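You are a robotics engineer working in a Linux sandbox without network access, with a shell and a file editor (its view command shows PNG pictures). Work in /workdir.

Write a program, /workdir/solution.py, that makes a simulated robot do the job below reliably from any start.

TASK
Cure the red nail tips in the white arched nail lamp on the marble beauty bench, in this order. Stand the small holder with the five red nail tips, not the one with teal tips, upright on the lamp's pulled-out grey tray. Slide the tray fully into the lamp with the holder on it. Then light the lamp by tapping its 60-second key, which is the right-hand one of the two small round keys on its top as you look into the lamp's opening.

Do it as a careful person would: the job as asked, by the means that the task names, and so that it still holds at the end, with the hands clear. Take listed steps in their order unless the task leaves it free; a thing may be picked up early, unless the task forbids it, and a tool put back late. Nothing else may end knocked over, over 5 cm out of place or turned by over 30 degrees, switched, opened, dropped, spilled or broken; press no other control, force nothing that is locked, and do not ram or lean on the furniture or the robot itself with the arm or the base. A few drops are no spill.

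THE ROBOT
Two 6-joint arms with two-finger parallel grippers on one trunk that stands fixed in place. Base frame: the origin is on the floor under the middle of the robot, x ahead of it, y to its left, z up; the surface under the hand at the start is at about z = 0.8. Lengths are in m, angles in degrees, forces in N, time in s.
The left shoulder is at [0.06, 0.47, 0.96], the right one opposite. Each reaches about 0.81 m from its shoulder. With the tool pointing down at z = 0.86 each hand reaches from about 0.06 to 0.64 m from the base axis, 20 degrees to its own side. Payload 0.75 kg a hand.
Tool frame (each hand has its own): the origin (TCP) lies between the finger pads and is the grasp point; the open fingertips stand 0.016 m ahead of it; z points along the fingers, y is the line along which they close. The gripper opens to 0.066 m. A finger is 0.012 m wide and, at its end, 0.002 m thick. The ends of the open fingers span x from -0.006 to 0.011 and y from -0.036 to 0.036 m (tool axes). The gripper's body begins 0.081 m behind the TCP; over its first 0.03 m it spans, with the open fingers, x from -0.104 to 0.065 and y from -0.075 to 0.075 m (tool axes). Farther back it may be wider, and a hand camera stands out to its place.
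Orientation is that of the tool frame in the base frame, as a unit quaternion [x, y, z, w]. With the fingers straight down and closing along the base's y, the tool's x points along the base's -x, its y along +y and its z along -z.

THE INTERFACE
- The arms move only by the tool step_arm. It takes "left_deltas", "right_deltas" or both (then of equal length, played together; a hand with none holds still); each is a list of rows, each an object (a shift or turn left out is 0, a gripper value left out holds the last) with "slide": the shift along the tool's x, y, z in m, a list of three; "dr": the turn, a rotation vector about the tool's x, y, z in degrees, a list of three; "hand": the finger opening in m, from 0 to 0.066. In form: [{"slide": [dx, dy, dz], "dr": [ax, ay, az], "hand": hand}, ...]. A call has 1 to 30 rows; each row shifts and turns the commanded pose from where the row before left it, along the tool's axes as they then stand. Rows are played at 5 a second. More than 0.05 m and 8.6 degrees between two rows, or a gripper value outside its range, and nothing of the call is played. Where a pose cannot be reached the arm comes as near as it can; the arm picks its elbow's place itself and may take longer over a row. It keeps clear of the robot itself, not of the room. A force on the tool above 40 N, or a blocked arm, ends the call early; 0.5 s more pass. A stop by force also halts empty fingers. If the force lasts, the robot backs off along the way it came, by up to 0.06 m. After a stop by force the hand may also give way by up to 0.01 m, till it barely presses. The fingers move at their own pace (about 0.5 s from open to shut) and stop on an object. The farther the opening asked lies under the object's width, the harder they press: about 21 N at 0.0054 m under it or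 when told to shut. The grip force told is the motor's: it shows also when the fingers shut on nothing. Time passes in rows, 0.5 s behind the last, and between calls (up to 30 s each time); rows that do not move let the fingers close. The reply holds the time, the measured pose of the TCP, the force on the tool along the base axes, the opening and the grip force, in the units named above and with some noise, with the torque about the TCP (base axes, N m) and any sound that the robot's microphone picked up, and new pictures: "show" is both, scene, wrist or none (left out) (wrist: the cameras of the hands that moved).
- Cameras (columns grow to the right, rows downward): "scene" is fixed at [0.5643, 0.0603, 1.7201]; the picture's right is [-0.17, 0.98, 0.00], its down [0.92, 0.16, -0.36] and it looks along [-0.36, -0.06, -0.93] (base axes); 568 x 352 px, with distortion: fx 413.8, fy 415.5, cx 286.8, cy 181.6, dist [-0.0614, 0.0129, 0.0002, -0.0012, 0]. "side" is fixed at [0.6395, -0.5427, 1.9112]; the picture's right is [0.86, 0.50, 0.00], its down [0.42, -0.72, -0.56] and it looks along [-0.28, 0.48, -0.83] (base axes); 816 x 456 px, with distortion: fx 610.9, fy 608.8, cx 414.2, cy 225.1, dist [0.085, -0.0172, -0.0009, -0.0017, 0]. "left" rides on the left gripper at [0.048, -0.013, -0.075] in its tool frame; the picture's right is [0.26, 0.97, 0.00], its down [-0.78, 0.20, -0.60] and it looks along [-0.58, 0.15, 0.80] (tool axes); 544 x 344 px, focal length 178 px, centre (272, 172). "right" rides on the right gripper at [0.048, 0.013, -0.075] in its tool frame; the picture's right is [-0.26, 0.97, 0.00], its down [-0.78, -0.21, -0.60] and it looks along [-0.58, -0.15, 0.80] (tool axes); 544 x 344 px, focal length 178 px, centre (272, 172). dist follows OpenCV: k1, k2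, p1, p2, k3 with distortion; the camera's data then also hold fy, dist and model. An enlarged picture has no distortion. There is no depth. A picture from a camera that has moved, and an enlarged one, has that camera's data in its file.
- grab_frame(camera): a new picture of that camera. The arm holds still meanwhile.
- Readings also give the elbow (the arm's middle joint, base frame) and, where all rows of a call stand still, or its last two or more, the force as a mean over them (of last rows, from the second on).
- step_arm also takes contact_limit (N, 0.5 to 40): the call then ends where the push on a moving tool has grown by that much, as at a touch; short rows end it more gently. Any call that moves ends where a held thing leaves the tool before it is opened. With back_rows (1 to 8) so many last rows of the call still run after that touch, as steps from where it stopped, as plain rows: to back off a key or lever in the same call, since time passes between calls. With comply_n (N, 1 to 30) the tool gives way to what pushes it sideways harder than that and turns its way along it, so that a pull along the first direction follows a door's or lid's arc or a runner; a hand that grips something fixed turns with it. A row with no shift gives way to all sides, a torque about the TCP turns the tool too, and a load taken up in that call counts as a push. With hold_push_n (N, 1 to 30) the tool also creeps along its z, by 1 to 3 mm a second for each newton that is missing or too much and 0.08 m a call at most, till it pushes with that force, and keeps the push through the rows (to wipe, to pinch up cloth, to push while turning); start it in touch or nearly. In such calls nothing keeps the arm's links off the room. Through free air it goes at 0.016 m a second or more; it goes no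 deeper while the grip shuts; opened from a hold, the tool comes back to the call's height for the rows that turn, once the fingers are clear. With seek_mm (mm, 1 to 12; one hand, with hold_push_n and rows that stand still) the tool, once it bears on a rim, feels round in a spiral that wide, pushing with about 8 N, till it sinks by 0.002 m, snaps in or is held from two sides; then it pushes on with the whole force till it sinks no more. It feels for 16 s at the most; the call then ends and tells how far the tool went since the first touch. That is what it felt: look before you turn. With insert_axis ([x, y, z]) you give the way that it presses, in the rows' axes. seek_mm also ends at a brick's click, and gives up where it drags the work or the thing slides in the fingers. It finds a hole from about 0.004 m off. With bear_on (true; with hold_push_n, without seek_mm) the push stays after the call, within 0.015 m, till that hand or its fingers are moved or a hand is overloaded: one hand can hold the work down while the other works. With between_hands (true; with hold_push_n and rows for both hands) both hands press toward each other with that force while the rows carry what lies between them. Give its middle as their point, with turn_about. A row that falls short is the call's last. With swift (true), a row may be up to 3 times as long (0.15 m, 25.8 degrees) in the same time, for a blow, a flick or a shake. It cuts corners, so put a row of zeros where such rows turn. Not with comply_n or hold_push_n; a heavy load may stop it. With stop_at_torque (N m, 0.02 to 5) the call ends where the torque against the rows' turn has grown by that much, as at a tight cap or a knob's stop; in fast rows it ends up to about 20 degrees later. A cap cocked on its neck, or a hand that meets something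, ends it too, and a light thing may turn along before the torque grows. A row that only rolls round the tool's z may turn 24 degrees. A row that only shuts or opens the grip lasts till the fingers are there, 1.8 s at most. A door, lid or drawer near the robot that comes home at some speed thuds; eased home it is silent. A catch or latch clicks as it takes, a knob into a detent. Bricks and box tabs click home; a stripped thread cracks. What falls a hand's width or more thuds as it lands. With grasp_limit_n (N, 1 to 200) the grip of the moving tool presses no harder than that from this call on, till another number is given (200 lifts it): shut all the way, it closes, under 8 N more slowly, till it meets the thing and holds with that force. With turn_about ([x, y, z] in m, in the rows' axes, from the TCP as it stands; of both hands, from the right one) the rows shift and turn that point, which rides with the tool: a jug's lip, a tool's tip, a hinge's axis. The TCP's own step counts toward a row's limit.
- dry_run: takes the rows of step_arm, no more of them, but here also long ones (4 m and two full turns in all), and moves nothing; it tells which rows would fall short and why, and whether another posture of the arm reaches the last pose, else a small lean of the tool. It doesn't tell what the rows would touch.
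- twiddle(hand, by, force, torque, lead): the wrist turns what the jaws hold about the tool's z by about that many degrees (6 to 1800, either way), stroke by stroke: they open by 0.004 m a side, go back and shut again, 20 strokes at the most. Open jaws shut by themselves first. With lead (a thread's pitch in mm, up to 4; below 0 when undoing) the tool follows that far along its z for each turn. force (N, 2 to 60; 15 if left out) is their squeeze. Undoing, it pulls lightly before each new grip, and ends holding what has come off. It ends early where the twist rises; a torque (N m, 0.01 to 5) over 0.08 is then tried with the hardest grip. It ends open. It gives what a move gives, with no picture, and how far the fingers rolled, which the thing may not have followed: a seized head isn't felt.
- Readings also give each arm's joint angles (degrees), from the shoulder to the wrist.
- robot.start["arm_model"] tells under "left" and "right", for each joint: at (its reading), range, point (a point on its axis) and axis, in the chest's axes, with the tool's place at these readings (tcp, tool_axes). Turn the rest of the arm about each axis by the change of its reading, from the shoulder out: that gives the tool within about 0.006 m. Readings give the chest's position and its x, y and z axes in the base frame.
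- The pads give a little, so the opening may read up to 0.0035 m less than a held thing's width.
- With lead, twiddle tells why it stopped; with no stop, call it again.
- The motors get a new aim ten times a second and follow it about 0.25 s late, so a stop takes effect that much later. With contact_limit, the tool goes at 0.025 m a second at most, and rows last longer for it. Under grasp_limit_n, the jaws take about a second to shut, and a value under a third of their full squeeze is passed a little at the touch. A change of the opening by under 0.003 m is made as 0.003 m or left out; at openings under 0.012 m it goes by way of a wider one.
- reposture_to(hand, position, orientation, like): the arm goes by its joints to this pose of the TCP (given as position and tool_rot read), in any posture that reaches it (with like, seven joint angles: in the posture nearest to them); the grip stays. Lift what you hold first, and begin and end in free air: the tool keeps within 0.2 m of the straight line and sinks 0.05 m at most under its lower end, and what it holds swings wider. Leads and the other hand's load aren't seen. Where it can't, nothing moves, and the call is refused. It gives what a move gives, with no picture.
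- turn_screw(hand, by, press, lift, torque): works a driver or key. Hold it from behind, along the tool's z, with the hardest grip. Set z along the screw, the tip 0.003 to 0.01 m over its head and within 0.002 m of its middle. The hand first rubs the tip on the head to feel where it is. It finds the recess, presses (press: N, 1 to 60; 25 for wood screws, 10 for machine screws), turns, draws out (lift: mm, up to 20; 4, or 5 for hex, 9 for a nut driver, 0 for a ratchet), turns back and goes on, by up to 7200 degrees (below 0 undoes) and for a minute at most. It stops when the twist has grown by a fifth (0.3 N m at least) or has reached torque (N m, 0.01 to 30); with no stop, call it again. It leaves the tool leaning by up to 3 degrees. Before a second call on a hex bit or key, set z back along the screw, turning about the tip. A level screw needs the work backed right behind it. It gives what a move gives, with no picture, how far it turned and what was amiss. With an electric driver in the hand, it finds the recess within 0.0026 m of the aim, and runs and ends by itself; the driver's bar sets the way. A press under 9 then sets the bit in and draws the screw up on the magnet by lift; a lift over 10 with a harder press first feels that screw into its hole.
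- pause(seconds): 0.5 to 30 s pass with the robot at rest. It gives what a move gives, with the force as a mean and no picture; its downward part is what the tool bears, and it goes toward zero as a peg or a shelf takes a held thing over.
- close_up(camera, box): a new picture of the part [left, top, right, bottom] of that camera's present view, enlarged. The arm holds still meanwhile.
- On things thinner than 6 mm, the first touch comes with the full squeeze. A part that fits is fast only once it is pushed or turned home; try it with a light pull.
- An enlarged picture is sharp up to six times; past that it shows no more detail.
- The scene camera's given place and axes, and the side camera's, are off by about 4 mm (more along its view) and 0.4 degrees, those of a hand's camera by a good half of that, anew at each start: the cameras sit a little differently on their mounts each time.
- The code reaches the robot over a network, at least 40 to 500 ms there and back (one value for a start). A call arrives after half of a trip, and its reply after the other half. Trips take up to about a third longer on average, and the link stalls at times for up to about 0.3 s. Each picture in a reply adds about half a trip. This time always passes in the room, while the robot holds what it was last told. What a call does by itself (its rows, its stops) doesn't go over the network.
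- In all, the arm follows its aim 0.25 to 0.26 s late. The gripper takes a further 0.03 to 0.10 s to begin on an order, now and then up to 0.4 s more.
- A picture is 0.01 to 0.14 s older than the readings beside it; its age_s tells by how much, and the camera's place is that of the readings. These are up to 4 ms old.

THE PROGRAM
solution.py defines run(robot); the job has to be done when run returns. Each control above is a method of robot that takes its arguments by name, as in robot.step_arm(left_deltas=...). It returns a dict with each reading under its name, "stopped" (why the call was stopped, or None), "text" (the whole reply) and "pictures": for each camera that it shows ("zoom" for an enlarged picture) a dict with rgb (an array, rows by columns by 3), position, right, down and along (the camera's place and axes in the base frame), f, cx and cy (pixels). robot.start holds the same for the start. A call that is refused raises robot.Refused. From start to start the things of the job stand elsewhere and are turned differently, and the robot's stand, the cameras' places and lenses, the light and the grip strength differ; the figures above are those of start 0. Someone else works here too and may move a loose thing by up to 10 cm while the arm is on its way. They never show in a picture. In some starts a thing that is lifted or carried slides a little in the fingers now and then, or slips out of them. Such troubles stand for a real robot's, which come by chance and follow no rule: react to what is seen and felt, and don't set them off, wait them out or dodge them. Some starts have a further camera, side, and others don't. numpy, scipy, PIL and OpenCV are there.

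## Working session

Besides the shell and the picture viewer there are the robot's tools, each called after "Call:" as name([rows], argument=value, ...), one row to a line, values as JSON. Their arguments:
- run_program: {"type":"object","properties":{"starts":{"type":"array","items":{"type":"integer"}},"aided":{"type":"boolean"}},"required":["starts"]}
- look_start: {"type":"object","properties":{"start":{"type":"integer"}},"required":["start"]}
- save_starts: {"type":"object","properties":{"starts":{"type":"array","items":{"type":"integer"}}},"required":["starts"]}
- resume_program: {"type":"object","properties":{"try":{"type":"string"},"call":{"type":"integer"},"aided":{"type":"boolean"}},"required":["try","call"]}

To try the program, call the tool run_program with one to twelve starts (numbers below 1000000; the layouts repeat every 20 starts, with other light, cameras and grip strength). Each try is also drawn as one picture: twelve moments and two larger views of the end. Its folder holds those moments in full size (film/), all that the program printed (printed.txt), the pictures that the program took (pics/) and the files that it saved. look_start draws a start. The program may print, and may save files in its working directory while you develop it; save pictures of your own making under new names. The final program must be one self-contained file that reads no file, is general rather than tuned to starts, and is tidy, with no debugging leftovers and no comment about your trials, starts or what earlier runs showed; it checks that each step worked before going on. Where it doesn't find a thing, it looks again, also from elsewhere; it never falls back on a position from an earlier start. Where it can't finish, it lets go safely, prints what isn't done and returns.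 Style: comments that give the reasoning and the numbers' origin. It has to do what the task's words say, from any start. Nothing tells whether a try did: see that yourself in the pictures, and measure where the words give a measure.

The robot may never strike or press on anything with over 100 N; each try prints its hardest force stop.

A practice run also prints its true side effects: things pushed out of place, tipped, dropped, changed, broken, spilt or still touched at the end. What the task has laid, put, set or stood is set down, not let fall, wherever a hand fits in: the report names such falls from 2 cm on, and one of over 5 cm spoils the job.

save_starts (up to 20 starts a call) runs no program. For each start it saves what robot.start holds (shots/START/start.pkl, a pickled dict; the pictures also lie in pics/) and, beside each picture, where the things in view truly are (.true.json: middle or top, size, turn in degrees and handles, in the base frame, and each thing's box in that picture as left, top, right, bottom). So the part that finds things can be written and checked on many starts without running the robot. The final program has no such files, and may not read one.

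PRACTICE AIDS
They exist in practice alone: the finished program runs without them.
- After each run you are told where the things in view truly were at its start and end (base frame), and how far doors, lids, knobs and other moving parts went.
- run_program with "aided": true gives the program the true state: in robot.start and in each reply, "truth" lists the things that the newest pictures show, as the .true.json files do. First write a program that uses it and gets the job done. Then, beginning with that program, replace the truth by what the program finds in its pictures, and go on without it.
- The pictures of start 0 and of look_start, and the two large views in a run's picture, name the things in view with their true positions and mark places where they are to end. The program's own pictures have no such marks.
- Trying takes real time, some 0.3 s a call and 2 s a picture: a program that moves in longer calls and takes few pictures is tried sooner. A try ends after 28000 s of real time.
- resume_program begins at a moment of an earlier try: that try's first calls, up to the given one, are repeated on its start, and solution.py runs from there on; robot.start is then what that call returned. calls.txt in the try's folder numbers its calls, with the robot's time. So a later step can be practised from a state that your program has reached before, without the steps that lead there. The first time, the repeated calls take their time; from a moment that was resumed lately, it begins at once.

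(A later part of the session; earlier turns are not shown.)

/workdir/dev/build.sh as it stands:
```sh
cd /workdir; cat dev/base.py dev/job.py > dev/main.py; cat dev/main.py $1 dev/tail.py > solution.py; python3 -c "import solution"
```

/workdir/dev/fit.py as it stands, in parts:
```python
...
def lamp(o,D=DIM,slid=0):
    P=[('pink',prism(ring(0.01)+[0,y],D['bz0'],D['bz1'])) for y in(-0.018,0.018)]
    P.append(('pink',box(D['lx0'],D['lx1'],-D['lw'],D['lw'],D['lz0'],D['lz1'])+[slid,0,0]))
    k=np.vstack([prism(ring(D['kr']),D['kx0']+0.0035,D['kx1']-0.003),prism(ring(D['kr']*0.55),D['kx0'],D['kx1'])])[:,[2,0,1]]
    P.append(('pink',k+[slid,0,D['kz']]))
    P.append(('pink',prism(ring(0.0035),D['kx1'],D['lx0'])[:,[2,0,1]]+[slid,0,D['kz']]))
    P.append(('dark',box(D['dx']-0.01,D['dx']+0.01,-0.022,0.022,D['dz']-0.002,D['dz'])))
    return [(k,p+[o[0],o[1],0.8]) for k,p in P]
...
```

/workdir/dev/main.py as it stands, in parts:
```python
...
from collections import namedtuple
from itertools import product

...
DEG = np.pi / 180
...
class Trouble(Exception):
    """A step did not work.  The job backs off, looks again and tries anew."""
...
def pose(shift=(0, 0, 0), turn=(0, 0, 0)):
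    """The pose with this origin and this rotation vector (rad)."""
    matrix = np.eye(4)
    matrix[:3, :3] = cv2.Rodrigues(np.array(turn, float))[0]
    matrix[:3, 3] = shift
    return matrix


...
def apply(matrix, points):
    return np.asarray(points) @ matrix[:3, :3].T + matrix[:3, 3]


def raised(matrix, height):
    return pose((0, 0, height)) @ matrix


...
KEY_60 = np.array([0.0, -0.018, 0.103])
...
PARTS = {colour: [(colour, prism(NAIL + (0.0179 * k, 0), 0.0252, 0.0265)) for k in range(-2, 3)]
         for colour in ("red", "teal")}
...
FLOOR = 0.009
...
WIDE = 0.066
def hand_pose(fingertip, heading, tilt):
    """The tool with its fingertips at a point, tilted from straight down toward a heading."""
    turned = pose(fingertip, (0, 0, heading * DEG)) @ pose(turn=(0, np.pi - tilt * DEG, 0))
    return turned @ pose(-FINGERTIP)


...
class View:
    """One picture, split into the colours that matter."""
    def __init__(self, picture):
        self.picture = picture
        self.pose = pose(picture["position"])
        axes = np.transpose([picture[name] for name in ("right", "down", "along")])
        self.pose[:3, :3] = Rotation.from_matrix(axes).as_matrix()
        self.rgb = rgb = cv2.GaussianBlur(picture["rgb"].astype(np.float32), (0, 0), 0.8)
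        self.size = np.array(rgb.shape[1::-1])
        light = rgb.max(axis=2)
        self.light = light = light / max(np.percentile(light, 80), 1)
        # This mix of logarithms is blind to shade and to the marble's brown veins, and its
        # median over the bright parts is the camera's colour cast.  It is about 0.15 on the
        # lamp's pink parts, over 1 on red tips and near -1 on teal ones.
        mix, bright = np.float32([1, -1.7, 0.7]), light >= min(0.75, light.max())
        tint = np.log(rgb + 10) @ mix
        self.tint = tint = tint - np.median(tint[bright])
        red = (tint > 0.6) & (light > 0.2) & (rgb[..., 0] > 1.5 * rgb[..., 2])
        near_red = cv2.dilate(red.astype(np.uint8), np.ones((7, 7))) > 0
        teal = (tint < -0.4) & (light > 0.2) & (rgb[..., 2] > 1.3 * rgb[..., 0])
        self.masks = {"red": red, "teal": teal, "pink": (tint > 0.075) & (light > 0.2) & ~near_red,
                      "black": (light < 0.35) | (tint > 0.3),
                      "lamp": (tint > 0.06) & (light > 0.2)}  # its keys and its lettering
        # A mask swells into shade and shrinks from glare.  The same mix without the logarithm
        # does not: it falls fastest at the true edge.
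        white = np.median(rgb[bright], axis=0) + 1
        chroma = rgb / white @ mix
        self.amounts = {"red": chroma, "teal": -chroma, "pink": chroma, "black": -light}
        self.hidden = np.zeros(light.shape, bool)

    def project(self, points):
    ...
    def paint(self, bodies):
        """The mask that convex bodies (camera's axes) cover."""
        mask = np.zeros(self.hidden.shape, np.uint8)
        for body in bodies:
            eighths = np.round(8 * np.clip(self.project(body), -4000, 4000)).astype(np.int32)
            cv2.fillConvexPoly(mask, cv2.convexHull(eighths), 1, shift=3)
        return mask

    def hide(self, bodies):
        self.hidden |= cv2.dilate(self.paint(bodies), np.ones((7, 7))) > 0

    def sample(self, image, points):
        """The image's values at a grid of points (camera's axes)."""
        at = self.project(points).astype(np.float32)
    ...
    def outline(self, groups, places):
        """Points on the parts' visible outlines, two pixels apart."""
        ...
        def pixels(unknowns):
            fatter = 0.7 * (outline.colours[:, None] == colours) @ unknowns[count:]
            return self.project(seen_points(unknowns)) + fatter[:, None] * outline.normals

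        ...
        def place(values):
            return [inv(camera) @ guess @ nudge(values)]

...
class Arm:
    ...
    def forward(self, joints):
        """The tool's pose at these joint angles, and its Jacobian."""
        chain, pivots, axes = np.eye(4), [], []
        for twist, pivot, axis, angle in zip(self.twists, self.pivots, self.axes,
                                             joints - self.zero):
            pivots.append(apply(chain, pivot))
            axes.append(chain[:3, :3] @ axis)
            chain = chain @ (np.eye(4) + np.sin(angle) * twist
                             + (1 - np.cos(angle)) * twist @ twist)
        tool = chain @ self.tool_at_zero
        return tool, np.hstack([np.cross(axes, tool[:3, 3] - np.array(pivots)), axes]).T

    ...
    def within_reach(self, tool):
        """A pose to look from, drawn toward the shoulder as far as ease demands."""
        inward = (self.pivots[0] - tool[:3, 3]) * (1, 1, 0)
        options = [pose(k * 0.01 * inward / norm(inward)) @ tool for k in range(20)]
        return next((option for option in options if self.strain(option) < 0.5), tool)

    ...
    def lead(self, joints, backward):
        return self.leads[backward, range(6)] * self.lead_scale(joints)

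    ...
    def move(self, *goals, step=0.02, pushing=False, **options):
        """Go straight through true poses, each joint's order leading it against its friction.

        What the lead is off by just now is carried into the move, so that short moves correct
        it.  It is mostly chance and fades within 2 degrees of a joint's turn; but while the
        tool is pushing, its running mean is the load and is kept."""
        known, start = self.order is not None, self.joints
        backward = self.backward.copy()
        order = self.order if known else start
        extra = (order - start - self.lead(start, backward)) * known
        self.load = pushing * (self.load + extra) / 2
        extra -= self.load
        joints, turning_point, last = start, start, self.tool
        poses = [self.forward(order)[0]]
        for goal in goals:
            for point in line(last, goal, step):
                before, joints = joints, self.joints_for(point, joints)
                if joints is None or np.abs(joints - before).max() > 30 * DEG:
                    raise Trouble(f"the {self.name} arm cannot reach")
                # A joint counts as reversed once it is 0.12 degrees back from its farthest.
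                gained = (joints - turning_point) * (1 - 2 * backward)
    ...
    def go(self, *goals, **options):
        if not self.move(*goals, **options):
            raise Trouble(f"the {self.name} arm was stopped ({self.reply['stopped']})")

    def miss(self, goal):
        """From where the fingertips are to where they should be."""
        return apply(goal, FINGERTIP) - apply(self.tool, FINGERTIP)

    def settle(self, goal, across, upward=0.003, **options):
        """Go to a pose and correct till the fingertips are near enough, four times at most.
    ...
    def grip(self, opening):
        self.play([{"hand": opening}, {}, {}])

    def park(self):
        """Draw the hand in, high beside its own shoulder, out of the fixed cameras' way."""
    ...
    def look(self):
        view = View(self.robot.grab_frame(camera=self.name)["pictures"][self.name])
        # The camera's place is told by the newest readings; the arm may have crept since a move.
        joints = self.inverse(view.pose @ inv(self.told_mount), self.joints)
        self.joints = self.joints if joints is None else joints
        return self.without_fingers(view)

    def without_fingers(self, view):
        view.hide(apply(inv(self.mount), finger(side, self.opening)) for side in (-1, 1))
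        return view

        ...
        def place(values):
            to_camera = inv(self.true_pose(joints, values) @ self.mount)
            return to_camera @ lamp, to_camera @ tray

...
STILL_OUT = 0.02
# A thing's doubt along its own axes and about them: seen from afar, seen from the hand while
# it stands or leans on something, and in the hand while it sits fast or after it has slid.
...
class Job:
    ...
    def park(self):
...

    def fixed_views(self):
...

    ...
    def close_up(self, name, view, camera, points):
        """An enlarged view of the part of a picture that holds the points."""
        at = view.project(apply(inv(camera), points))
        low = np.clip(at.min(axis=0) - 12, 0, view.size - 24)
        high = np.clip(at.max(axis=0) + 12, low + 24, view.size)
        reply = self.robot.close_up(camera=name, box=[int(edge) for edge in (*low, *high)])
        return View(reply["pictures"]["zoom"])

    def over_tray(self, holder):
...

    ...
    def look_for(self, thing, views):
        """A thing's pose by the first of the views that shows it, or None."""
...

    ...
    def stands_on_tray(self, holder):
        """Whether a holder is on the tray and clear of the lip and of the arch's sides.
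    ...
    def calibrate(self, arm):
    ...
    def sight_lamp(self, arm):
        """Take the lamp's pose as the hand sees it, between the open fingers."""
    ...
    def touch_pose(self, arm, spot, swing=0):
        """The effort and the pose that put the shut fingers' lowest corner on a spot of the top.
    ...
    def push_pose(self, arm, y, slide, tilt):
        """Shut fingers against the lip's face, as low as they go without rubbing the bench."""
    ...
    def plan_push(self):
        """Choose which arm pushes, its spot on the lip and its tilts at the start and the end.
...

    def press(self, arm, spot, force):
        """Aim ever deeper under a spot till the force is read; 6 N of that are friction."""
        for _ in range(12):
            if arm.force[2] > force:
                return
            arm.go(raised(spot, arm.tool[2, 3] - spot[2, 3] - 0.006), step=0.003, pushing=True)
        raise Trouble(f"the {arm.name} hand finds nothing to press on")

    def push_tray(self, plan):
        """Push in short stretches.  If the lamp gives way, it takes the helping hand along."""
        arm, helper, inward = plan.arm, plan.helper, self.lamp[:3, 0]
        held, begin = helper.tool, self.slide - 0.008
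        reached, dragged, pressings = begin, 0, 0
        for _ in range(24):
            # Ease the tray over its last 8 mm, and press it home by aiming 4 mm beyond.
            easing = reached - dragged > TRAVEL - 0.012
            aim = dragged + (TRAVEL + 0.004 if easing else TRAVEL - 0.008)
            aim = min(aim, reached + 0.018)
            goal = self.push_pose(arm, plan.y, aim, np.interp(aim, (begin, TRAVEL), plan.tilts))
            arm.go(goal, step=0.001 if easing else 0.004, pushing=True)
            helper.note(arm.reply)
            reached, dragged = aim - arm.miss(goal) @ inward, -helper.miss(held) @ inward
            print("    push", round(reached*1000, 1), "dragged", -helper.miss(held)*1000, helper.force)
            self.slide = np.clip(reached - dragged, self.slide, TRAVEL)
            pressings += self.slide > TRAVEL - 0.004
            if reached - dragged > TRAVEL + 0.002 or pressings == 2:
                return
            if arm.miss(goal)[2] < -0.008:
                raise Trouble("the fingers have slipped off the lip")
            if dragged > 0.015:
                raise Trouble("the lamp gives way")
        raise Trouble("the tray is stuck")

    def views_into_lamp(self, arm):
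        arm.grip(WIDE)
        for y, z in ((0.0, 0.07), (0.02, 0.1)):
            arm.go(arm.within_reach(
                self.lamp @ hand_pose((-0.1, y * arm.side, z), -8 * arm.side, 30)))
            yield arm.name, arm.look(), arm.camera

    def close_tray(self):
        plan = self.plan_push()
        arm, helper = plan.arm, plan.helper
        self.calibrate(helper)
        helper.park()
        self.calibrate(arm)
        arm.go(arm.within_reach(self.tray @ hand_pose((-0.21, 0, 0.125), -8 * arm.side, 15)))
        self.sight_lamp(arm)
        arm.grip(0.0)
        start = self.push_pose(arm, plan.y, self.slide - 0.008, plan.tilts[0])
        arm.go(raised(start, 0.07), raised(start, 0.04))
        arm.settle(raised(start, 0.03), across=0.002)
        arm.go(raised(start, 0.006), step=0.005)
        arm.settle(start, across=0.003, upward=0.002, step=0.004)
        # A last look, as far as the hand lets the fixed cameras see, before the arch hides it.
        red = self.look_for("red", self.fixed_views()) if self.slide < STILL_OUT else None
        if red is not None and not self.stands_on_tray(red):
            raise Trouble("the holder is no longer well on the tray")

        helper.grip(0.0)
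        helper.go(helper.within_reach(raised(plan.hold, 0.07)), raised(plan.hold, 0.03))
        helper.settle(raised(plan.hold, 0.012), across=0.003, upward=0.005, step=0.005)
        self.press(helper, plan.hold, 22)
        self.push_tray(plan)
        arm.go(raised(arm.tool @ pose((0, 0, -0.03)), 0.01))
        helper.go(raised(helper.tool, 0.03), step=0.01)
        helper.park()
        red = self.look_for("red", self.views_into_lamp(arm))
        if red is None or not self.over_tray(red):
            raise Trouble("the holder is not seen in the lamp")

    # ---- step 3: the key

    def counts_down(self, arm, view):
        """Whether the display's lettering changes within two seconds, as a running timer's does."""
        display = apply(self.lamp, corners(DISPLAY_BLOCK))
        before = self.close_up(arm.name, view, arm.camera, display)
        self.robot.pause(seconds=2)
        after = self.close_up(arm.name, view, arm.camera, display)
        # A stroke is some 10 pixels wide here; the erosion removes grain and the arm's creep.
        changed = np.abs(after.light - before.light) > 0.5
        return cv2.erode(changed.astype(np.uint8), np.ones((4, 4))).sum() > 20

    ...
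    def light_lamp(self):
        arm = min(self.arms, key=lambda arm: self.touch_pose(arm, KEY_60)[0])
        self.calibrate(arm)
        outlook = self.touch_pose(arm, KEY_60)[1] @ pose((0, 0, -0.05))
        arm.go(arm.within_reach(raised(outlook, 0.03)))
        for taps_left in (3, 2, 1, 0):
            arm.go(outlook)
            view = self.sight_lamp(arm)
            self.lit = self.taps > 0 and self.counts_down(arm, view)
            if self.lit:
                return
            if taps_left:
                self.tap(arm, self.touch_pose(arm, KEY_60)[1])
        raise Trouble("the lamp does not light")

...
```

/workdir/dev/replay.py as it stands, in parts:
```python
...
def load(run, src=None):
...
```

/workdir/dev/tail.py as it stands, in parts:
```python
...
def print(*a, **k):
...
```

```bash
cd /workdir && grep -n -B14 -A3 'slipped off' runs/013_start12/debug.txt | cut -c1-150; echo; grep -n -B14 'not seen' runs/013_start9/debug.txt | cut -c1-150;  ls runs/013_start9/pics/*.png | tail -18 | xargs -n1 basename | tr '\n' ' '; echo; grep -B7 -A4 thud runs/013_start5/debug.txt | cut -c1-150; cat dev/jl.py
```

```text
112-    mv c115 r t166.0 to [ 613.9 -111.4  931.6] miss [1.4 1.2 0.1] F [4.7, 2.9, 6.2] el 66 wr 36 gap 0.0 
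113-    mv c116 r t167.5 to [ 613.9 -111.4  913.6] miss [-0.9  0.4  0.4] F [4.7, 3.3, 6.6] el 67 wr 34 gap 0.0 
114-    mv c117 r t168.8 to [ 613.9 -111.4  907.3] miss [0.2 0.  1.5] F [5.1, 1.6, 5.8] el 68 wr 32 gap 0.0 
115-    mv c118 r t170.2 to [ 613.9 -111.4  899.8] miss [-0.3  0.3 -3. ] F [5.0, 1.5, 9.5] el 69 wr 31 gap 0.0 
116-    mv c119 r t171.5 to [ 613.9 -111.4  896.8] miss [-1.7 -0.2 -6.2] F [3.3, 1.3, 10.3] el 69 wr 30 gap 0.0 
117-    mv c120 r t172.8 to [ 613.9 -111.4  896.8] miss [-1.9 -0.4 -6.1] F [-19.9, -10.6, 6.2] el 68 wr 31 gap 0.0 
118-    mv c121 r t174.2 to [ 613.9 -111.4  896.8] miss [-1.9 -0.3 -6.1] F [0.9, 0.4, 10.6] el 68 wr 31 gap 0.0 
119-    mv c122 r t175.5 to [ 613.9 -111.4  896.8] miss [-1.8 -0.2 -6.2] F [-1.9, -0.2, 12.1] el 69 wr 31 gap 0.0 
120-    mv c123 r t176.8 to [ 613.9 -111.4  896.9] miss [-1.7 -0.1 -6.1] F [5.0, 1.6, 14.7] el 68 wr 31 gap 0.0 
121-    mv c124 r t178.2 to [ 613.9 -111.4  896.9] miss [-1.7  0.1 -6.1] F [5.5, 1.2, 17.1] el 68 wr 31 gap 0.0 
122-    mv c125 r t179.5 to [ 613.9 -111.4  896.9] miss [-1.7  0.1 -6.1] F [8.3, 1.5, 19.7] el 68 wr 31 gap 0.0 
123-    mv c126 r t180.9 to [ 613.9 -111.4  896.9] miss [-1.6  0.1 -6. ] F [7.6, 1.8, 22.1] el 68 wr 31 gap 0.0 
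124-    mv c127 l t182.6 to [410.3 -13.9 805.3] miss [ 2.6  4.5 -9.7] F [-4.3, 2.0, 10.4] el 64 wr 53 gap 0.0 
125-    push 7.0 dragged [ 0.2 -0.   0. ] [7.7, 1.1, 22.2]
126:Looking again: the fingers have slipped off the lip.
127-    mv c128 l t185.2 to [401.9 -10.2 973.7] miss [-2.8 -4.5 -0.4] F [-2.6, 3.9, -8.5] el 50 wr 76 gap 0.0 
128-    mv c130 r t189.4 to [ 615.7 -111.5  976.4] miss [ 3.4 -5.  -1.6] F [-2.9, -1.0, -8.9] el 61 wr 41 gap 0.0 
129-  fit#55 c133 pink seen 1.00 match 1.00 [ 2.8 -0.1  2.6] [ 0.1 -1.5 -1. ]

91-    push 106.8 dragged [0.4 0.3 0.3] [3.7, 2.3, 25.3]
92-    mv c89 l t146.2 to [523.8 -20.6 806.2] miss [3.9 4.4 2. ] F [-21.1, 18.1, 4.3] el 64 wr 33 gap 0.0 
93-    push 115.5 dragged [1.  0.1 0.5] [4.4, 2.1, 22.8]
94-    mv c90 l t148.5 to [524.4 -20.6 806.2] miss [3.  1.1 2.6] F [9.4, -22.7, -7.2] el 65 wr 33 gap 0.0 
95-    push 117.0 dragged [ 1.8  0.  -0. ] [3.8, 1.0, 21.4]
96-    mv c91 l t149.7 to [502.5 -14.8 835.9] miss [-2.3 -0.2 -0.1] F [13.6, -17.6, -7.0] el 70 wr 34 gap 0.0 
97-    mv c92 r t151.6 to [ 620.8 -114.7  933.5] miss [-0.6  0.1  0.6] F [1.6, 0.7, -9.9] el 56 wr 45 gap 0.0 
98-    mv c93 r t153.1 to [ 621.4 -114.7  975.4] miss [ 0.7 -0.3 -0.9] F [1.8, 1.1, -8.6] el 50 wr 52 gap 0.0 
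99-    mv c96 l t158.9 to [448.7 -31.2 869.9] miss [-0.5 -0.2 -0.2] F [-12.5, 20.8, -0.4] el 55 wr 60 gap 0.0658 
100-  fit#34 c98 red seen 1.00 match 0.60 [ 0.2 -3.1 -0.5] [-2.3  0.3  2.1]
101-  fit#35 c98 red seen 1.00 match 0.51 [-0.9 -1.6 -0. ] [1.7 0.1 3.3]
102-    mv c99 l t162.4 to [460.3 -27.4 899.9] miss [ 0.1  0.  -4. ] F [0.3, -0.3, -8.3] el 50 wr 65 gap 0.0658 
103-  fit#36 c101 red seen 1.00 match 0.48 [ 1.1 -1.2 -0.6] [-1.2 -0.3  1.7]
104-  fit#37 c101 red seen 1.00 match 0.36 [-1.8 -2.9  0.1] [1.1 0.9 2.9]
105:Looking again: the holder is not seen in the lamp.
072_left.png 079_scene.png 080_zoom.png 116_left.png 117_zoom.png 119_left.png 120_zoom.png 124_scene.png 125_zoom.png 126_zoom.png 127_scene.png 128_zoom.png 129_scene.png 130_side.png 135_right.png 148_right.png 149_zoom.png 151_zoom.png 
    push 57.9 dragged [ 0.1  0.  -0.1] [-1.2, 3.5, 23.4]
    mv c95 r t114.3 to [483.7 -53.  805.8] miss [ 0.7 -0.3 -0.1] F [-12.8, -12.2, 4.2] el 77 wr 41 gap 0.0 
    push 75.2 dragged [ 0.1  0.  -0.1] [-0.7, 3.6, 23.0]
    mv c96 r t115.9 to [501. -53. 806.] miss [-0.8 -0.5  0.7] F [-14.3, -14.3, 3.8] el 75 wr 39 gap 0.0 
    push 93.9 dragged [ 0.1  0.  -0.1] [-2.1, 4.3, 22.5]
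    mv c97 r t117.3 to [515.  -52.9 806.1] miss [0.5 1.1 0.2] F [-15.0, -12.9, 5.1] el 75 wr 37 gap 0.0 
    push 106.6 dragged [ 0.1  0.  -0.1] [-2.0, 3.7, 22.6]
SOUND 98 heard: thud
    mv c98 r t120.5 to [527.1 -52.9 806.2] miss [ 1.8 -1.9  1.2] F [-14.2, -7.4, 4.5] el 73 wr 36 gap 0.0 
    push 117.3 dragged [ 0.8  0.2 -0.2] [0.6, 2.0, 20.2]
    mv c99 r t121.9 to [527.8 -52.9 806.2] miss [ 2.5 -0.4  1.8] F [-19.8, -15.6, 2.8] el 72 wr 37 gap 0.0 
    push 117.3 dragged [ 0.9  0.1 -0.2] [-0.7, 3.3, 21.0]
"""jl.py run first last: joint-level log of moves"""
import sys; sys.path.insert(0,'dev')
import numpy as np, replay, pickle, io, contextlib
np.set_printoptions(precision=2, suppress=True, linewidth=220, floatmode='fixed', sign=' ')
run, a, b = sys.argv[1], int(sys.argv[2]), int(sys.argv[3])
m = replay.load(run); log = pickle.load(open(f'{run}/log.pkl','rb')); fake = replay.Fake(log)
mv = m.Arm.move; out=[]
def g(self, *goals, **k):
    j0 = self.joints.copy(); want = self.joints_for(goals[-1], j0)
    r = mv(self, *goals, **k)
    if a <= fake.i <= b and self.order is not None:
        D = m.DEG
        out.append(f"c{fake.i} {self.name[0]} want {(want-j0)/D} got {(self.joints-j0)/D} lead {(self.order-self.joints)/D} miss {np.round(self.miss(goals[-1])*1000,1)} F {self.reply[self.name+'_ft_force']}")
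    if fake.i > b: raise replay.End()
    return r
m.Arm.move = g
try:
    with contextlib.redirect_stdout(io.StringIO()): m.run(fake)
except replay.End: pass
print('\n'.join(out))
```

```bash
cd /workdir && python3 dev/tile.py /tmp/a.png 2 700 runs/013_start9/pics/116_left.png runs/013_start9/fit034.jpg runs/013_start9/pics/119_left.png runs/013_start9/fit036.jpg; grep -n -B24 'slipped off' runs/013_start12/debug.txt | head -12 | cut -c1-150; python3 - <<'EOF'
import pickle,numpy as np
np.set_printoptions(precision=1,suppress=True,linewidth=200)
L=pickle.load(open('/workdir/runs/013_start12/log.pkl','rb'))
for i in (109,110,111,112,126,127):
    n,k,r=L[i]; print(i,n,r.get('left_joint angles'),r.get('left_position'),r.get('left_ft_force'))
    if 'left_deltas' in k:
        for row in k['left_deltas']: print('    ',np.array(row.get('slide',[0]*3))*1000,np.array(row.get('dr',[0]*3)))
EOF
```

```text
102-    mv c106 l t153.1 to [392.2 -13.6 805. ] miss [ 0.5 -1.8  2.2] F [-3.0, 4.7, 4.5] el 63 wr 57 gap 0.0 
103-    mv c107 l t154.1 to [392.2 -13.6 805. ] miss [ 0.9  1.1 -0.5] F [12.5, -22.2, -4.3] el 63 wr 56 gap 0.0 
104-  fit#47 c109 red seen 1.00 match 0.39 [-0.2 -0.8  0.4] [ 0.1 -0.1  2.6]
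105-  fit#48 c109 red seen 1.00 match 0.60 [ 0.2 -2.3  2. ] [-0.2  0.6  2.6]
106-  fit#49 c110 red seen 1.00 match 0.10 [ 2.6 -0.4 -1.3] [-0.1  0.2  6.5]
107-  fit#50 c110 red seen 0.98 match 0.17 [-1.2 -3.  -0.6] [ 0.4 -0.9  6.1]
108-  fit#51 c111 red seen 1.00 match 0.12 [ 3.8  6.2 -0.9] [-0.3 -0.4 12.1]
109-  fit#52 c111 red seen 1.00 match 0.11 [-3.6 -8.1 -0.6] [0.3 0.3 9.7]
110-  fit#53 c113 red seen 1.00 match 1.00 [-1.3  0.6  2.3] [-1.   0.1 -2.9]
111-  fit#54 c113 red seen 1.00 match 0.67 [-0.6 -2.8  0. ] [ 0.5  0.2 -2.8]
112-    mv c115 r t166.0 to [ 613.9 -111.4  931.6] miss [1.4 1.2 0.1] F [4.7, 2.9, 6.2] el 66 wr 36 gap 0.0 
113-    mv c116 r t167.5 to [ 613.9 -111.4  913.6] miss [-0.9  0.4  0.4] F [4.7, 3.3, 6.6] el 67 wr 34 gap 0.0 
109 close_up None None None
110 close_up None None None
111 close_up None None None
112 grab_frame None None None
126 step_arm [59.9, 46.4, 0.0, 63.8, -14.2, 55.6, 43.6] [0.3912, -0.0204, 0.831] [5.0, -7.6, -2.4]
127 step_arm [59.8, 46.5, 0.0, 63.9, -17.9, 52.8, 45.6] [0.4046, -0.024, 0.8349] [-4.3, 2.0, 10.4]
     [-3.5  2.   1. ] [-0.2 -0.9  0.1]
     [-3.   1.5  1. ] [-0.1 -0.8 -0. ]
     [-3.   1.5  1. ] [-0.1 -0.8 -0. ]
     [-2.9  1.5  1.1] [-0.1 -0.8 -0. ]
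     [11.2  4.6 22.9] [-1.4  1.2  0.6]
```

View /tmp/a.png

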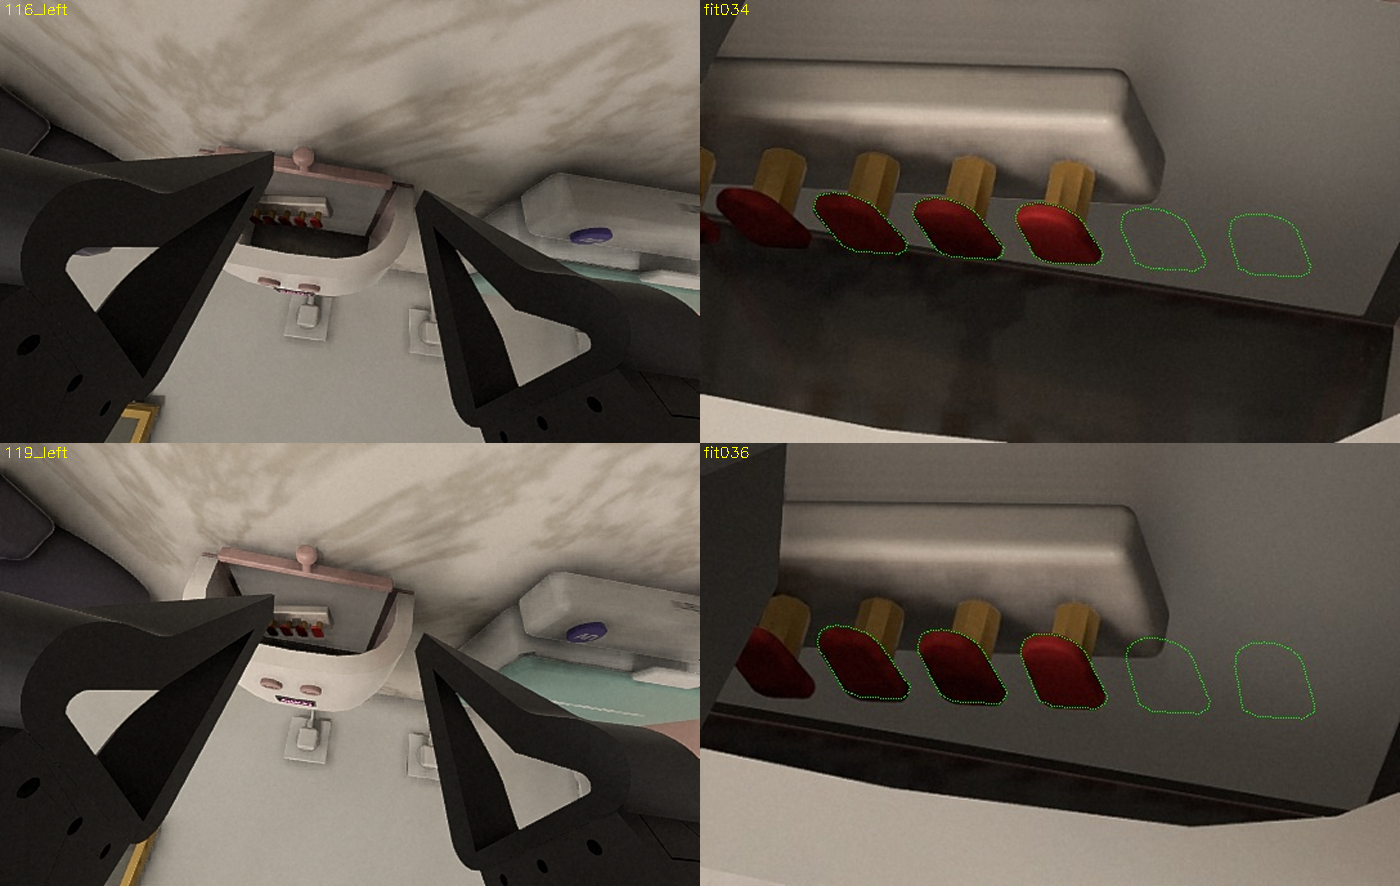

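```bash
cd /workdir && python3 - <<'EOF'
import pickle,numpy as np
np.set_printoptions(precision=1,suppress=True,linewidth=200)
L=pickle.load(open('/workdir/runs/013_start12/log.pkl','rb'))
for i in (106,107,114,115,118,122,126,127):
    n,k,r=L[i]; print(i,n,r.get('time'),r.get('left_joint angles'),r.get('left_position'))
L=pickle.load(open('/workdir/runs/013_start5/log.pkl','rb'))
for i in (97,98,99):
    n,k,r=L[i]; print(i,n,r.get('right_joint angles'),r.get('right_position'),r.get('right_ft_force'))
    for row in k['right_deltas']: print('    ',np.array(row.get('slide',[0]*3))*1000,np.array(row.get('dr',[0]*3)))
print(L[98][2]['text'])
EOF
```

```text
106 step_arm 153.1 [59.9, 47.6, 0.0, 63.0, -14.3, 56.8, 43.8] [0.3907, -0.0176, 0.822]
107 step_arm 154.1 [59.9, 47.4, 0.0, 63.1, -13.8, 56.2, 43.3] [0.3902, -0.0203, 0.8247]
114 step_arm 160.0 [59.9, 47.0, 0.0, 63.6, -14.2, 55.8, 43.6] [0.3909, -0.02, 0.8264]
115 step_arm 166.0 [59.9, 46.8, 0.0, 63.7, -14.2, 55.7, 43.6] [0.3908, -0.02, 0.8275]
118 step_arm 170.2 [59.9, 46.7, 0.0, 63.8, -14.2, 55.7, 43.6] [0.391, -0.0201, 0.8286]
122 step_arm 175.5 [59.9, 46.6, 0.0, 63.8, -14.2, 55.7, 43.6] [0.3911, -0.0203, 0.8297]
126 step_arm 180.9 [59.9, 46.4, 0.0, 63.8, -14.2, 55.6, 43.6] [0.3912, -0.0204, 0.831]
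127 step_arm 182.6 [59.8, 46.5, 0.0, 63.9, -17.9, 52.8, 45.6] [0.4046, -0.024, 0.8349]
97 step_arm [46.5, 43.7, 0.0, 74.6, -23.2, 37.1, 41.3] [0.509, -0.0653, 0.8208] [-15.0, -12.9, 5.1]
     [-2.6 -1.3  1.3] [-0.  -0.5  0. ]
     [-2.6 -1.3  1.4] [-0.  -0.5  0. ]
     [-2.6 -1.3  1.4] [-0.  -0.5  0. ]
     [-2.6 -1.3  1.4] [-0.  -0.5  0. ]
98 step_arm [46.1, 45.1, 0.0, 72.6, -24.1, 36.3, 41.0] [0.5194, -0.0623, 0.8197] [-14.2, -7.4, 4.5]
     [-0.7 -0.3  0.5] [ 0.  -0.1  0. ]
     [-0.7 -0.3  0.5] [ 0.  -0.1  0. ]
     [-0.7 -0.3  0.5] [ 0.  -0.1  0. ]
     [-0.7 -0.3  0.5] [ 0.  -0.1  0. ]
     [-0.7 -0.3  0.5] [ 0.  -0.1  0. ]
     [-0.7 -0.3  0.5] [ 0.  -0.1  0. ]
     [-0.8 -0.3  0.5] [ 0.  -0.1  0. ]
     [-0.8 -0.3  0.5] [ 0.  -0.1  0. ]
     [-0.8 -0.3  0.5] [ 0.  -0.1  0. ]
     [-0.8 -0.3  0.5] [ 0.  -0.1 -0.5]
     [-0.8 -0.3  0.5] [ 0.  -0.1  0. ]
     [-0.8 -0.3  0.5] [ 0.  -0.1  0. ]
     [-0.8 -0.3  0.5] [ 0.  -0.1  0. ]
99 step_arm [46.0, 45.2, 0.0, 72.2, -23.8, 37.1, 41.0] [0.5195, -0.0637, 0.8191] [-19.8, -15.6, 2.8]
     [-0.5 -0.6 -0. ] [0.  0.  0.2]
     [ 1.5 -1.6 -0. ] [0.3 0.6 0.4]
     [-0.4 -0.6 -0. ] [0.  0.  0.2]
     [-0.5 -0.6 -0. ] [0.  0.  0.2]
time: 120.5
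left_position: [0.6139, 0.0424, 0.9218]
left_tool_rot: [0.386, 0.823, -0.179, 0.376]
left_ft_force: [0.6, 2.0, 20.2]
left_wrist_torque: [0.06, 0.3, -0.14]
left_finger_gap: 0.0
left_finger_force: 25.3
left_joint angles: [34.2, 47.3, 0.0, 55.6, 24.2, 31.4, -31.5]
left_elbow: [0.2761, 0.3231, 1.12]
right_position: [0.5194, -0.0623, 0.8197]
right_tool_rot: [-0.178, 0.946, 0.036, 0.269]
right_ft_force: [-14.2, -7.4, 4.5]
right_wrist_torque: [-0.38, 0.32, -0.15]
right_finger_gap: 0.0
right_finger_force: 25.7
right_joint angles: [46.1, 45.1, 0.0, 72.6, -24.1, 36.3, 41.0]
right_elbow: [0.2361, -0.2868, 1.1299]
right joints allow a turn about the tool's z of: [130.0, -210.0]
chest position: [-0.0003, -0.0, 0.9599]
chest axes: [[1.0, 0.0, 0.0005], [0.0, 1.0, 0.0], [-0.0005, 0.0, 1.0]]
heard: thud
```

```bash
cd /workdir && cat > /tmp/t.py <<'EOF'
import sys,pickle,glob; sys.path.insert(0,'dev')
from main import *
np.set_printoptions(precision=2,suppress=True,linewidth=200)
L=pickle.load(open('runs/013_start9/log.pkl','rb'))
out=[]
for i in (97,98,100,101):
    p=list(L[i][2]['pictures'].values())[0]; v=View(p)
    for th in (0.2,0.1,0.06):
        m=(v.tint>0.6)&(v.light>th)&(v.rgb[...,0]>1.5*v.rgb[...,2])
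        im=p['rgb'][:,:,::-1].copy(); im[m]=(0,255,0)
        if i in (97,100): im=im[100:230,170:376]
        cv2.imwrite(f'/tmp/m{i}_{th}.png',im); out.append(f'/tmp/m{i}_{th}.png')
print(*out)
EOF
python3 dev/tile.py /tmp/a.png 3 440 $(python3 /tmp/t.py)
```

```text
(no output)
```

View /tmp/a.png

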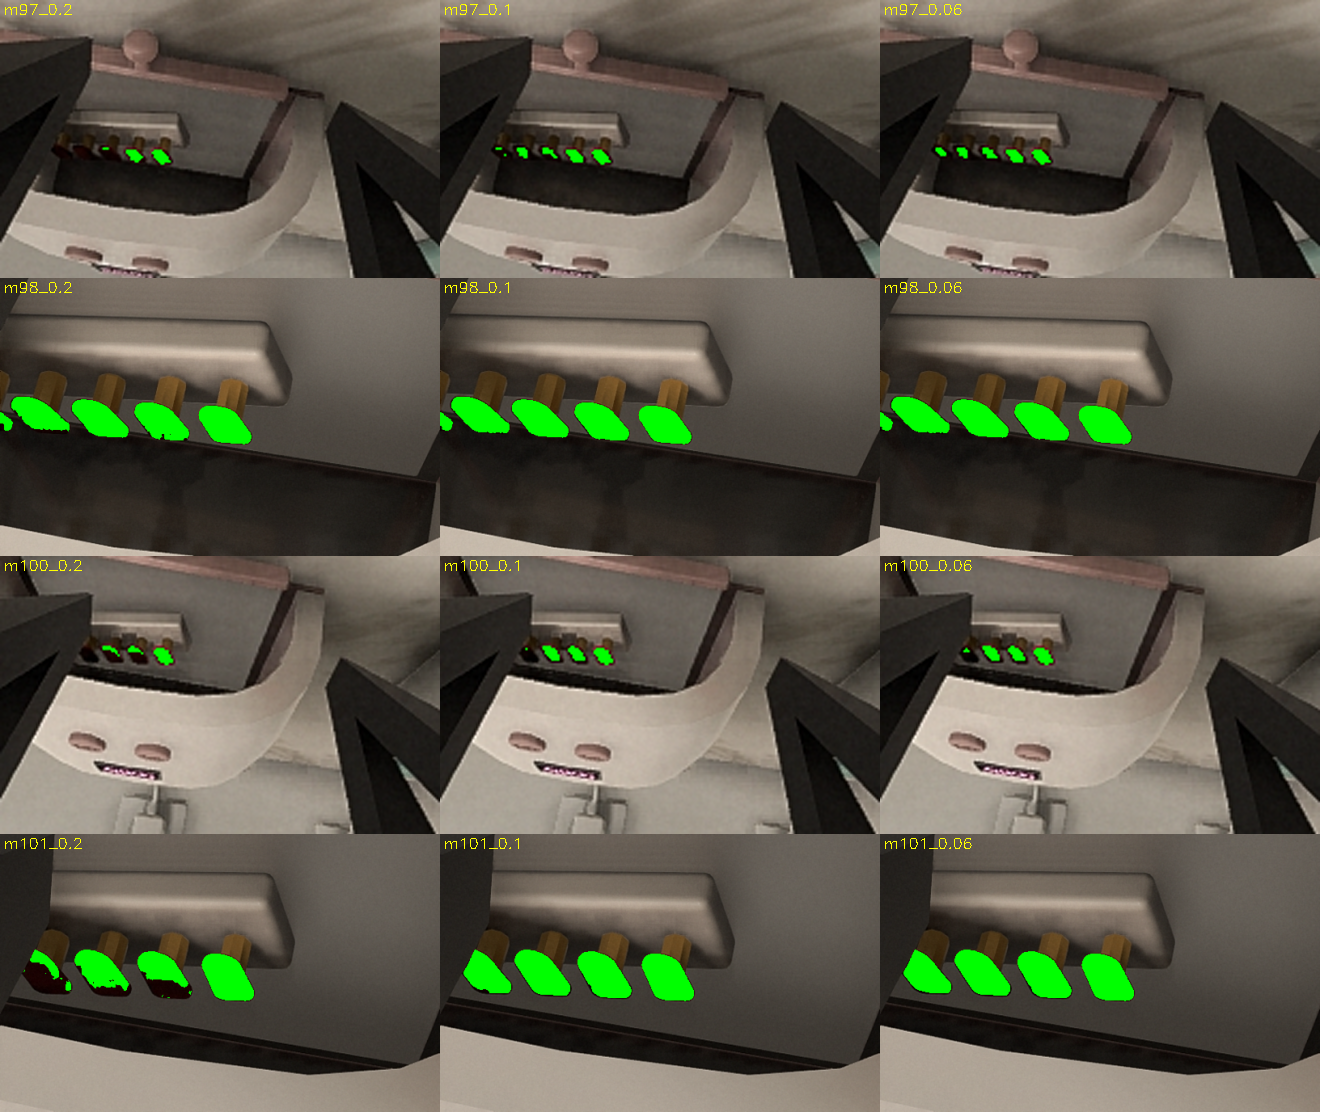

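```bash
cd /workdir && cat > /tmp/t.py <<'EOF'
import sys,pickle,glob; sys.path.insert(0,'dev')
from main import *
rows=[]
def test(name,p):
    v=View(p); base=(v.tint>0.6)&(v.rgb[...,0]>1.5*v.rgb[...,2])
    old=base&(v.light>0.2); near=cv2.dilate(old.astype(np.uint8),np.ones((15,15)))>0
    rows.append((int((base&(v.light>0.06)&~near).sum()),int((base&~near).sum()),name,p))
for s in range(20):
    st=pickle.load(open(f'shots/{s}/start.pkl','rb'))
    for k,p in st['pictures'].items(): test(f's{s}{k}',p)
for r in sorted(glob.glob('runs/013_*')):
    L=pickle.load(open(r+'/log.pkl','rb'))
    for i,(n,k,rep) in enumerate(L):
        if n=='grab_frame' and k['camera'] in('left','right'): test(f'{r[5:]}c{i}',rep['pictures'][k['camera']])
rows.sort(key=lambda r:-r[0])
print(len(rows),[r[:3] for r in rows[:14]], np.median([r[0] for r in rows]))
for j,r in enumerate(rows[:4]):
    v=View(r[3]); m=(v.tint>0.6)&(v.rgb[...,0]>1.5*v.rgb[...,2])&(v.light>0.06)
    im=r[3]['rgb'][:,:,::-1].copy(); im[m]=(0,255,0); cv2.imwrite(f'/tmp/w{j}.png',im)
EOF
python3 /tmp/t.py; python3 dev/tile.py /tmp/a.png 2 600 /tmp/w?.png
```

```text
230 [(53, 53, 's6side'), (37, 37, 's11side'), (33, 33, '013_start9c97'), (23, 23, 's7side'), (22, 22, 's5side'), (16, 16, 's16side'), (12, 12, 's0scene'), (8, 8, 's17side'), (7, 7, 's0side'), (5, 5, 's12side'), (5, 5, 's14scene'), (4, 4, 's2side'), (4, 4, 's19side'), (3, 3, 's2scene')] 0.0
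```

View /tmp/a.png

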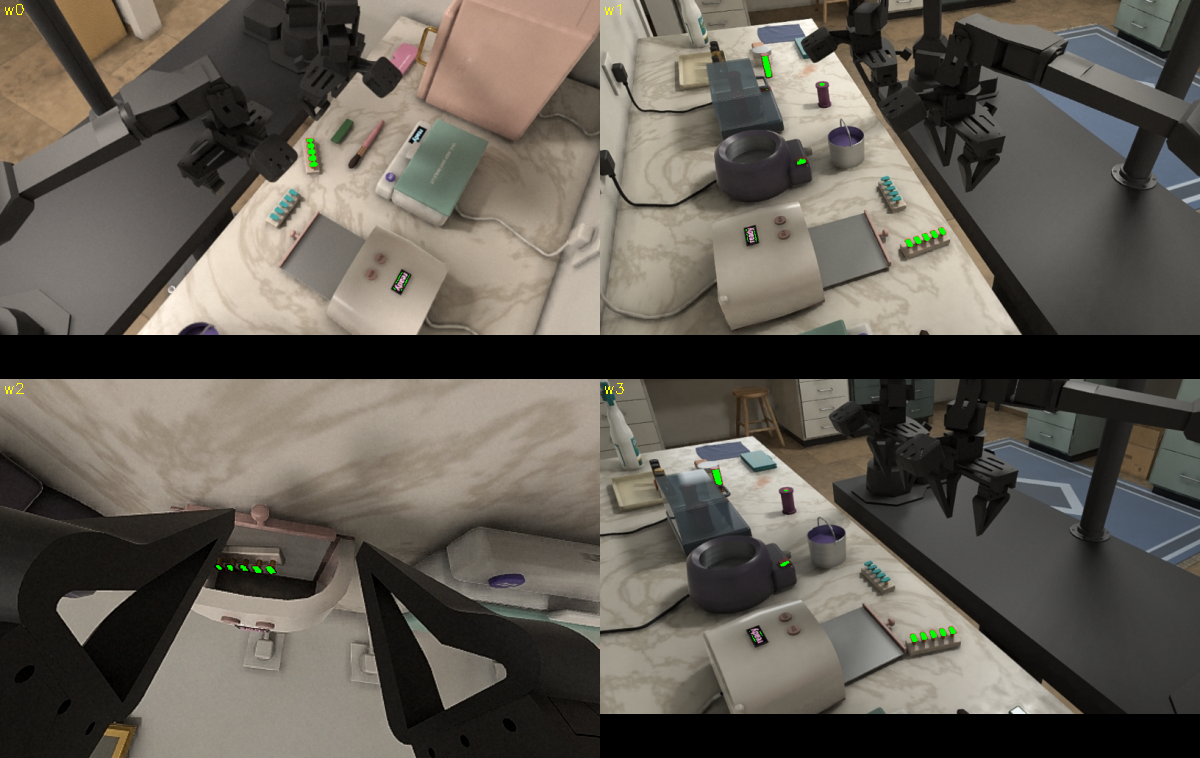

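```bash
cd /workdir && python3 - <<'EOF'
p='dev/base.py'; s=open(p).read()
def rep(a,b):
    global s
    assert s.count(a)==1,a
    s=s.replace(a,b)
rep("red = (tint > 0.6) & (light > 0.2) & (rgb[..., 0] > 1.5 * rgb[..., 2])","red = (tint > 0.6) & (rgb[..., 0] > 1.5 * rgb[..., 2])")
rep("        self.hidden = np.zeros(light.shape, bool)\n","        self.hidden, self.screens = np.zeros(light.shape, bool), []\n")
rep('''    def hide(self, bodies):
        self.hidden |= cv2.dilate(self.paint(bodies), np.ones((7, 7))) > 0
''','''    def hide(self, bodies):
        """Leave out what lies behind these bodies, with a margin of three pixels."""
        self.screens += bodies
        self.hidden = cv2.dilate(self.paint(self.screens), np.ones((7, 7))) > 0
''')
rep('''        self.load = pushing * (self.load + extra) / 2
        extra -= self.load
''','''        if pushing:
            self.load = (self.load + extra) / 2
        extra = (extra - self.load) * known
        self.load = self.load * (known and pushing)
''')
rep("        extra = (order - start - self.lead(start, backward)) * known\n","        extra = order - start - self.lead(start, backward)\n")
rep('''tool is pushing, its running mean is the load and is kept."""''','''tool is pushing, its running mean is the load, which is kept till the push ends."""''')
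open(p,'w').write(s)

p='dev/job.py'; s=open(p).read()
rep('''        return View(reply["pictures"]["zoom"])
''','''        zoom = View(reply["pictures"]["zoom"])
        zoom.hide(view.screens)
        return zoom
''')
old=s[s.index("    def press(self"):s.index("    def push_tray")]
rep(old,'''    def press(self, arm, spot, force):
        """Aim ever deeper under a spot, some 3 N a step, till the force is read."""
        for _ in range(16):
            arm.go(raised(spot, arm.tool[2, 3] - spot[2, 3] - 0.008), step=0.003, pushing=True)
            if arm.force[2] > force:
                return
            if arm.miss(spot)[2] > 0.01:
                break
        raise Trouble(f"the {arm.name} hand finds nothing to press on")

''')
old=s[s.index("    def views_into_lamp"):s.index("    # ---- step 3")]
rep(old,'''    def close_tray(self):
        plan = self.plan_push()
        arm, helper = plan.arm, plan.helper
        self.calibrate(helper)
        helper.park()
        self.calibrate(arm)
        arm.go(arm.within_reach(self.tray @ hand_pose((-0.21, 0, 0.125), -8 * arm.side, 15)))
        self.sight_lamp(arm)
        start = self.push_pose(arm, plan.y, self.slide - 0.008, plan.tilts[0])
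        # A waiting arm creeps by some millimetres, so the pusher waits above its place.
        arm.go(raised(start, 0.07), raised(start, 0.045))

        helper.grip(0.0)
        helper.go(helper.within_reach(raised(plan.hold, 0.07)), raised(plan.hold, 0.03))
        helper.settle(raised(plan.hold, 0.012), across=0.003, upward=0.005, step=0.005)
        self.press(helper, plan.hold, HOLD_FORCE)

        if self.slide < STILL_OUT:
            red = self.look_for("red", chain([(arm.name, arm.look(), arm.camera)],
                                             self.fixed_views()))
            if red is None or not self.stands_on_tray(red):
                raise Trouble("the holder is no longer well on the tray")
        arm.grip(0.0)
        arm.settle(raised(start, 0.03), across=0.002)
        arm.go(raised(start, 0.006), step=0.005)
        arm.settle(start, across=0.003, upward=0.002, step=0.004)
        self.push_tray(plan)
        arm.go(raised(arm.tool @ pose((0, 0, -0.03)), 0.01))
        helper.go(raised(helper.tool, 0.03), step=0.01)

''')
rep('''    def counts_down(self''','''    def views_into_lamp(self, arms):
        for arm in arms:
            self.calibrate(arm)
            arm.grip(WIDE)
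            for y, z in ((0.0, 0.07), (0.02, 0.1)):
                arm.go(arm.within_reach(
                    self.lamp @ hand_pose((-0.1, y * arm.side, z), -8 * arm.side, 30)))
                yield arm.name, arm.look(), arm.camera
            arm.park()

    def counts_down(self''')
rep('''        arm = min(self.arms, key=lambda arm: self.touch_pose(arm, KEY_60)[0])
        self.calibrate(arm)
        outlook = self.touch_pose(arm, KEY_60)[1] @ pose((0, 0, -0.05))
        arm.go(arm.within_reach(raised(outlook, 0.03)))
''','''        arm, other = sorted(self.arms, key=lambda arm: self.touch_pose(arm, KEY_60)[0])
        if not self.taps:
            red = self.look_for("red", self.views_into_lamp((arm, other)))
            if red is None or not self.over_tray(red):
                raise Trouble("the holder is not seen in the lamp")
            other.park()
        outlook = self.touch_pose(arm, KEY_60)[1] @ pose((0, 0, -0.05))
        arm.go(raised(arm.tool, max(0, outlook[2, 3] - arm.tool[2, 3])),
               arm.within_reach(raised(outlook, 0.03)))
''')
rep('''# A thing's doubt along''','''# The hand that steadies the lamp presses till it reads this.  Some 6 N of it are the joints'
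# friction; the rest about trebles the lamp's own hold on the bench and adds the fingertip's.
HOLD_FORCE = 22
# A thing's doubt along''')
open(p,'w').write(s)
p='dev/base.py'; s=open(p).read()
rep("from itertools import product","from itertools import chain, product")
s=s.replace("chain, pivots, axes = np.eye(4), [], []","moved, pivots, axes = np.eye(4), [], []")
rep('''            pivots.append(apply(chain, pivot))
            axes.append(chain[:3, :3] @ axis)
            chain = chain @ (np.eye(4)''','''            pivots.append(apply(moved, pivot))
            axes.append(moved[:3, :3] @ axis)
            moved = moved @ (np.eye(4)''')
rep("tool = chain @ self.tool_at_zero","tool = moved @ self.tool_at_zero")
open(p,'w').write(s)
EOF
sh dev/build.sh; cat > dev/t24.py <<'EOF'
# visibility of the holder from the pusher's hover
import sys,pickle,json,glob
sys.path.insert(0,'dev')
from main import *
class R: pass
for s in (0,1,2,5,8,9,12,13,17):
    r = R(); r.start = pickle.load(open(f'shots/{s}/start.pkl','rb'))
    tr = sum((json.load(open(f))['things'] for f in sorted(glob.glob(f'shots/{s}/pics/*.true.json'))), [])
    c = [t for t in tr if t['name']=='nail lamp'][0]['centre']
    job = Job(r); job.lamp = pose((c[0]-0.037,c[1],0.8))
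    for t in tr:
        if t['name']=='nail tip stand' and t['yaw']==-90: job.teal = pose((*t['centre'][:2],0.8),(0,0,t['yaw']*DEG))
    p=job.plan_push(); arm=p.arm
    tool=raised(job.push_pose(arm,p.y,-0.008,p.tilts[0]),0.045)
    v=arm.without_fingers(View(r.start['pictures'][arm.name])); cam=tool@arm.mount
    print(s,arm.name,p.y,p.tilts[0],'|',*[' '.join('%.1f'%v.outline([PARTS['red']],[inv(cam)@job.lamp@pose((x,y,FLOOR),(0,0,105*DEG))]).seen for y in (-0.025,0,0.025))+' |' for x in (-0.14,-0.117,-0.09,-0.06)])
EOF
python3 dev/t24.py
```

```text
0 left 0.024 28.0 | 0.7 1.0 0.9 | 0.9 1.0 0.9 | 1.0 1.0 0.9 | 1.0 1.0 1.0 |
1 left 0.024 28.0 | 0.7 1.0 0.9 | 0.9 1.0 0.9 | 1.0 1.0 0.9 | 1.0 1.0 1.0 |
2 left 0.024 15.0 | 0.7 1.0 0.9 | 0.9 1.0 0.9 | 1.0 1.0 1.0 | 1.0 1.0 1.0 |
5 left 0.05 15.0 | 0.3 0.7 1.0 | 0.6 0.9 1.0 | 0.9 1.0 1.0 | 1.0 1.0 1.0 |
8 right -0.024 15.0 | 0.9 0.9 0.7 | 0.9 1.0 0.8 | 1.0 1.0 1.0 | 1.0 1.0 1.0 |
9 left 0.05 28.0 | 0.3 0.7 1.0 | 0.5 0.9 1.0 | 0.8 1.0 1.0 | 1.0 1.0 1.0 |
12 left 0.05 15.0 | 0.3 0.7 1.0 | 0.6 0.9 1.0 | 0.8 1.0 1.0 | 1.0 1.0 1.0 |
13 left 0.024 28.0 | 0.7 1.0 0.9 | 0.9 1.0 0.9 | 1.0 1.0 0.9 | 1.0 1.0 1.0 |
17 right -0.024 28.0 | 0.8 0.9 0.6 | 0.9 1.0 0.8 | 0.9 1.0 1.0 | 1.0 1.0 1.0 |
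```

```bash
cd /workdir && python3 - <<'EOF'
p='dev/job.py'; s=open(p).read()
def rep(a,b):
    global s
    assert s.count(a)==1,a
    s=s.replace(a,b)
rep('''        # A waiting arm creeps by some millimetres, so the pusher waits above its place.
        arm.go(raised(start, 0.07), raised(start, 0.045))
''','''        # A waiting arm creeps by some millimetres, so the pusher waits in the air, where it
        # has the whole tray between its fingers for a last look before the arch hides it.
        watch = self.push_pose(arm, 0.024 * arm.side, self.slide - 0.008, plan.tilts[0])
        arm.go(raised(watch, 0.07), raised(watch, 0.045))
''')
open(p,'w').write(s)
EOF
sh dev/build.sh
```

```text
(no output)
```

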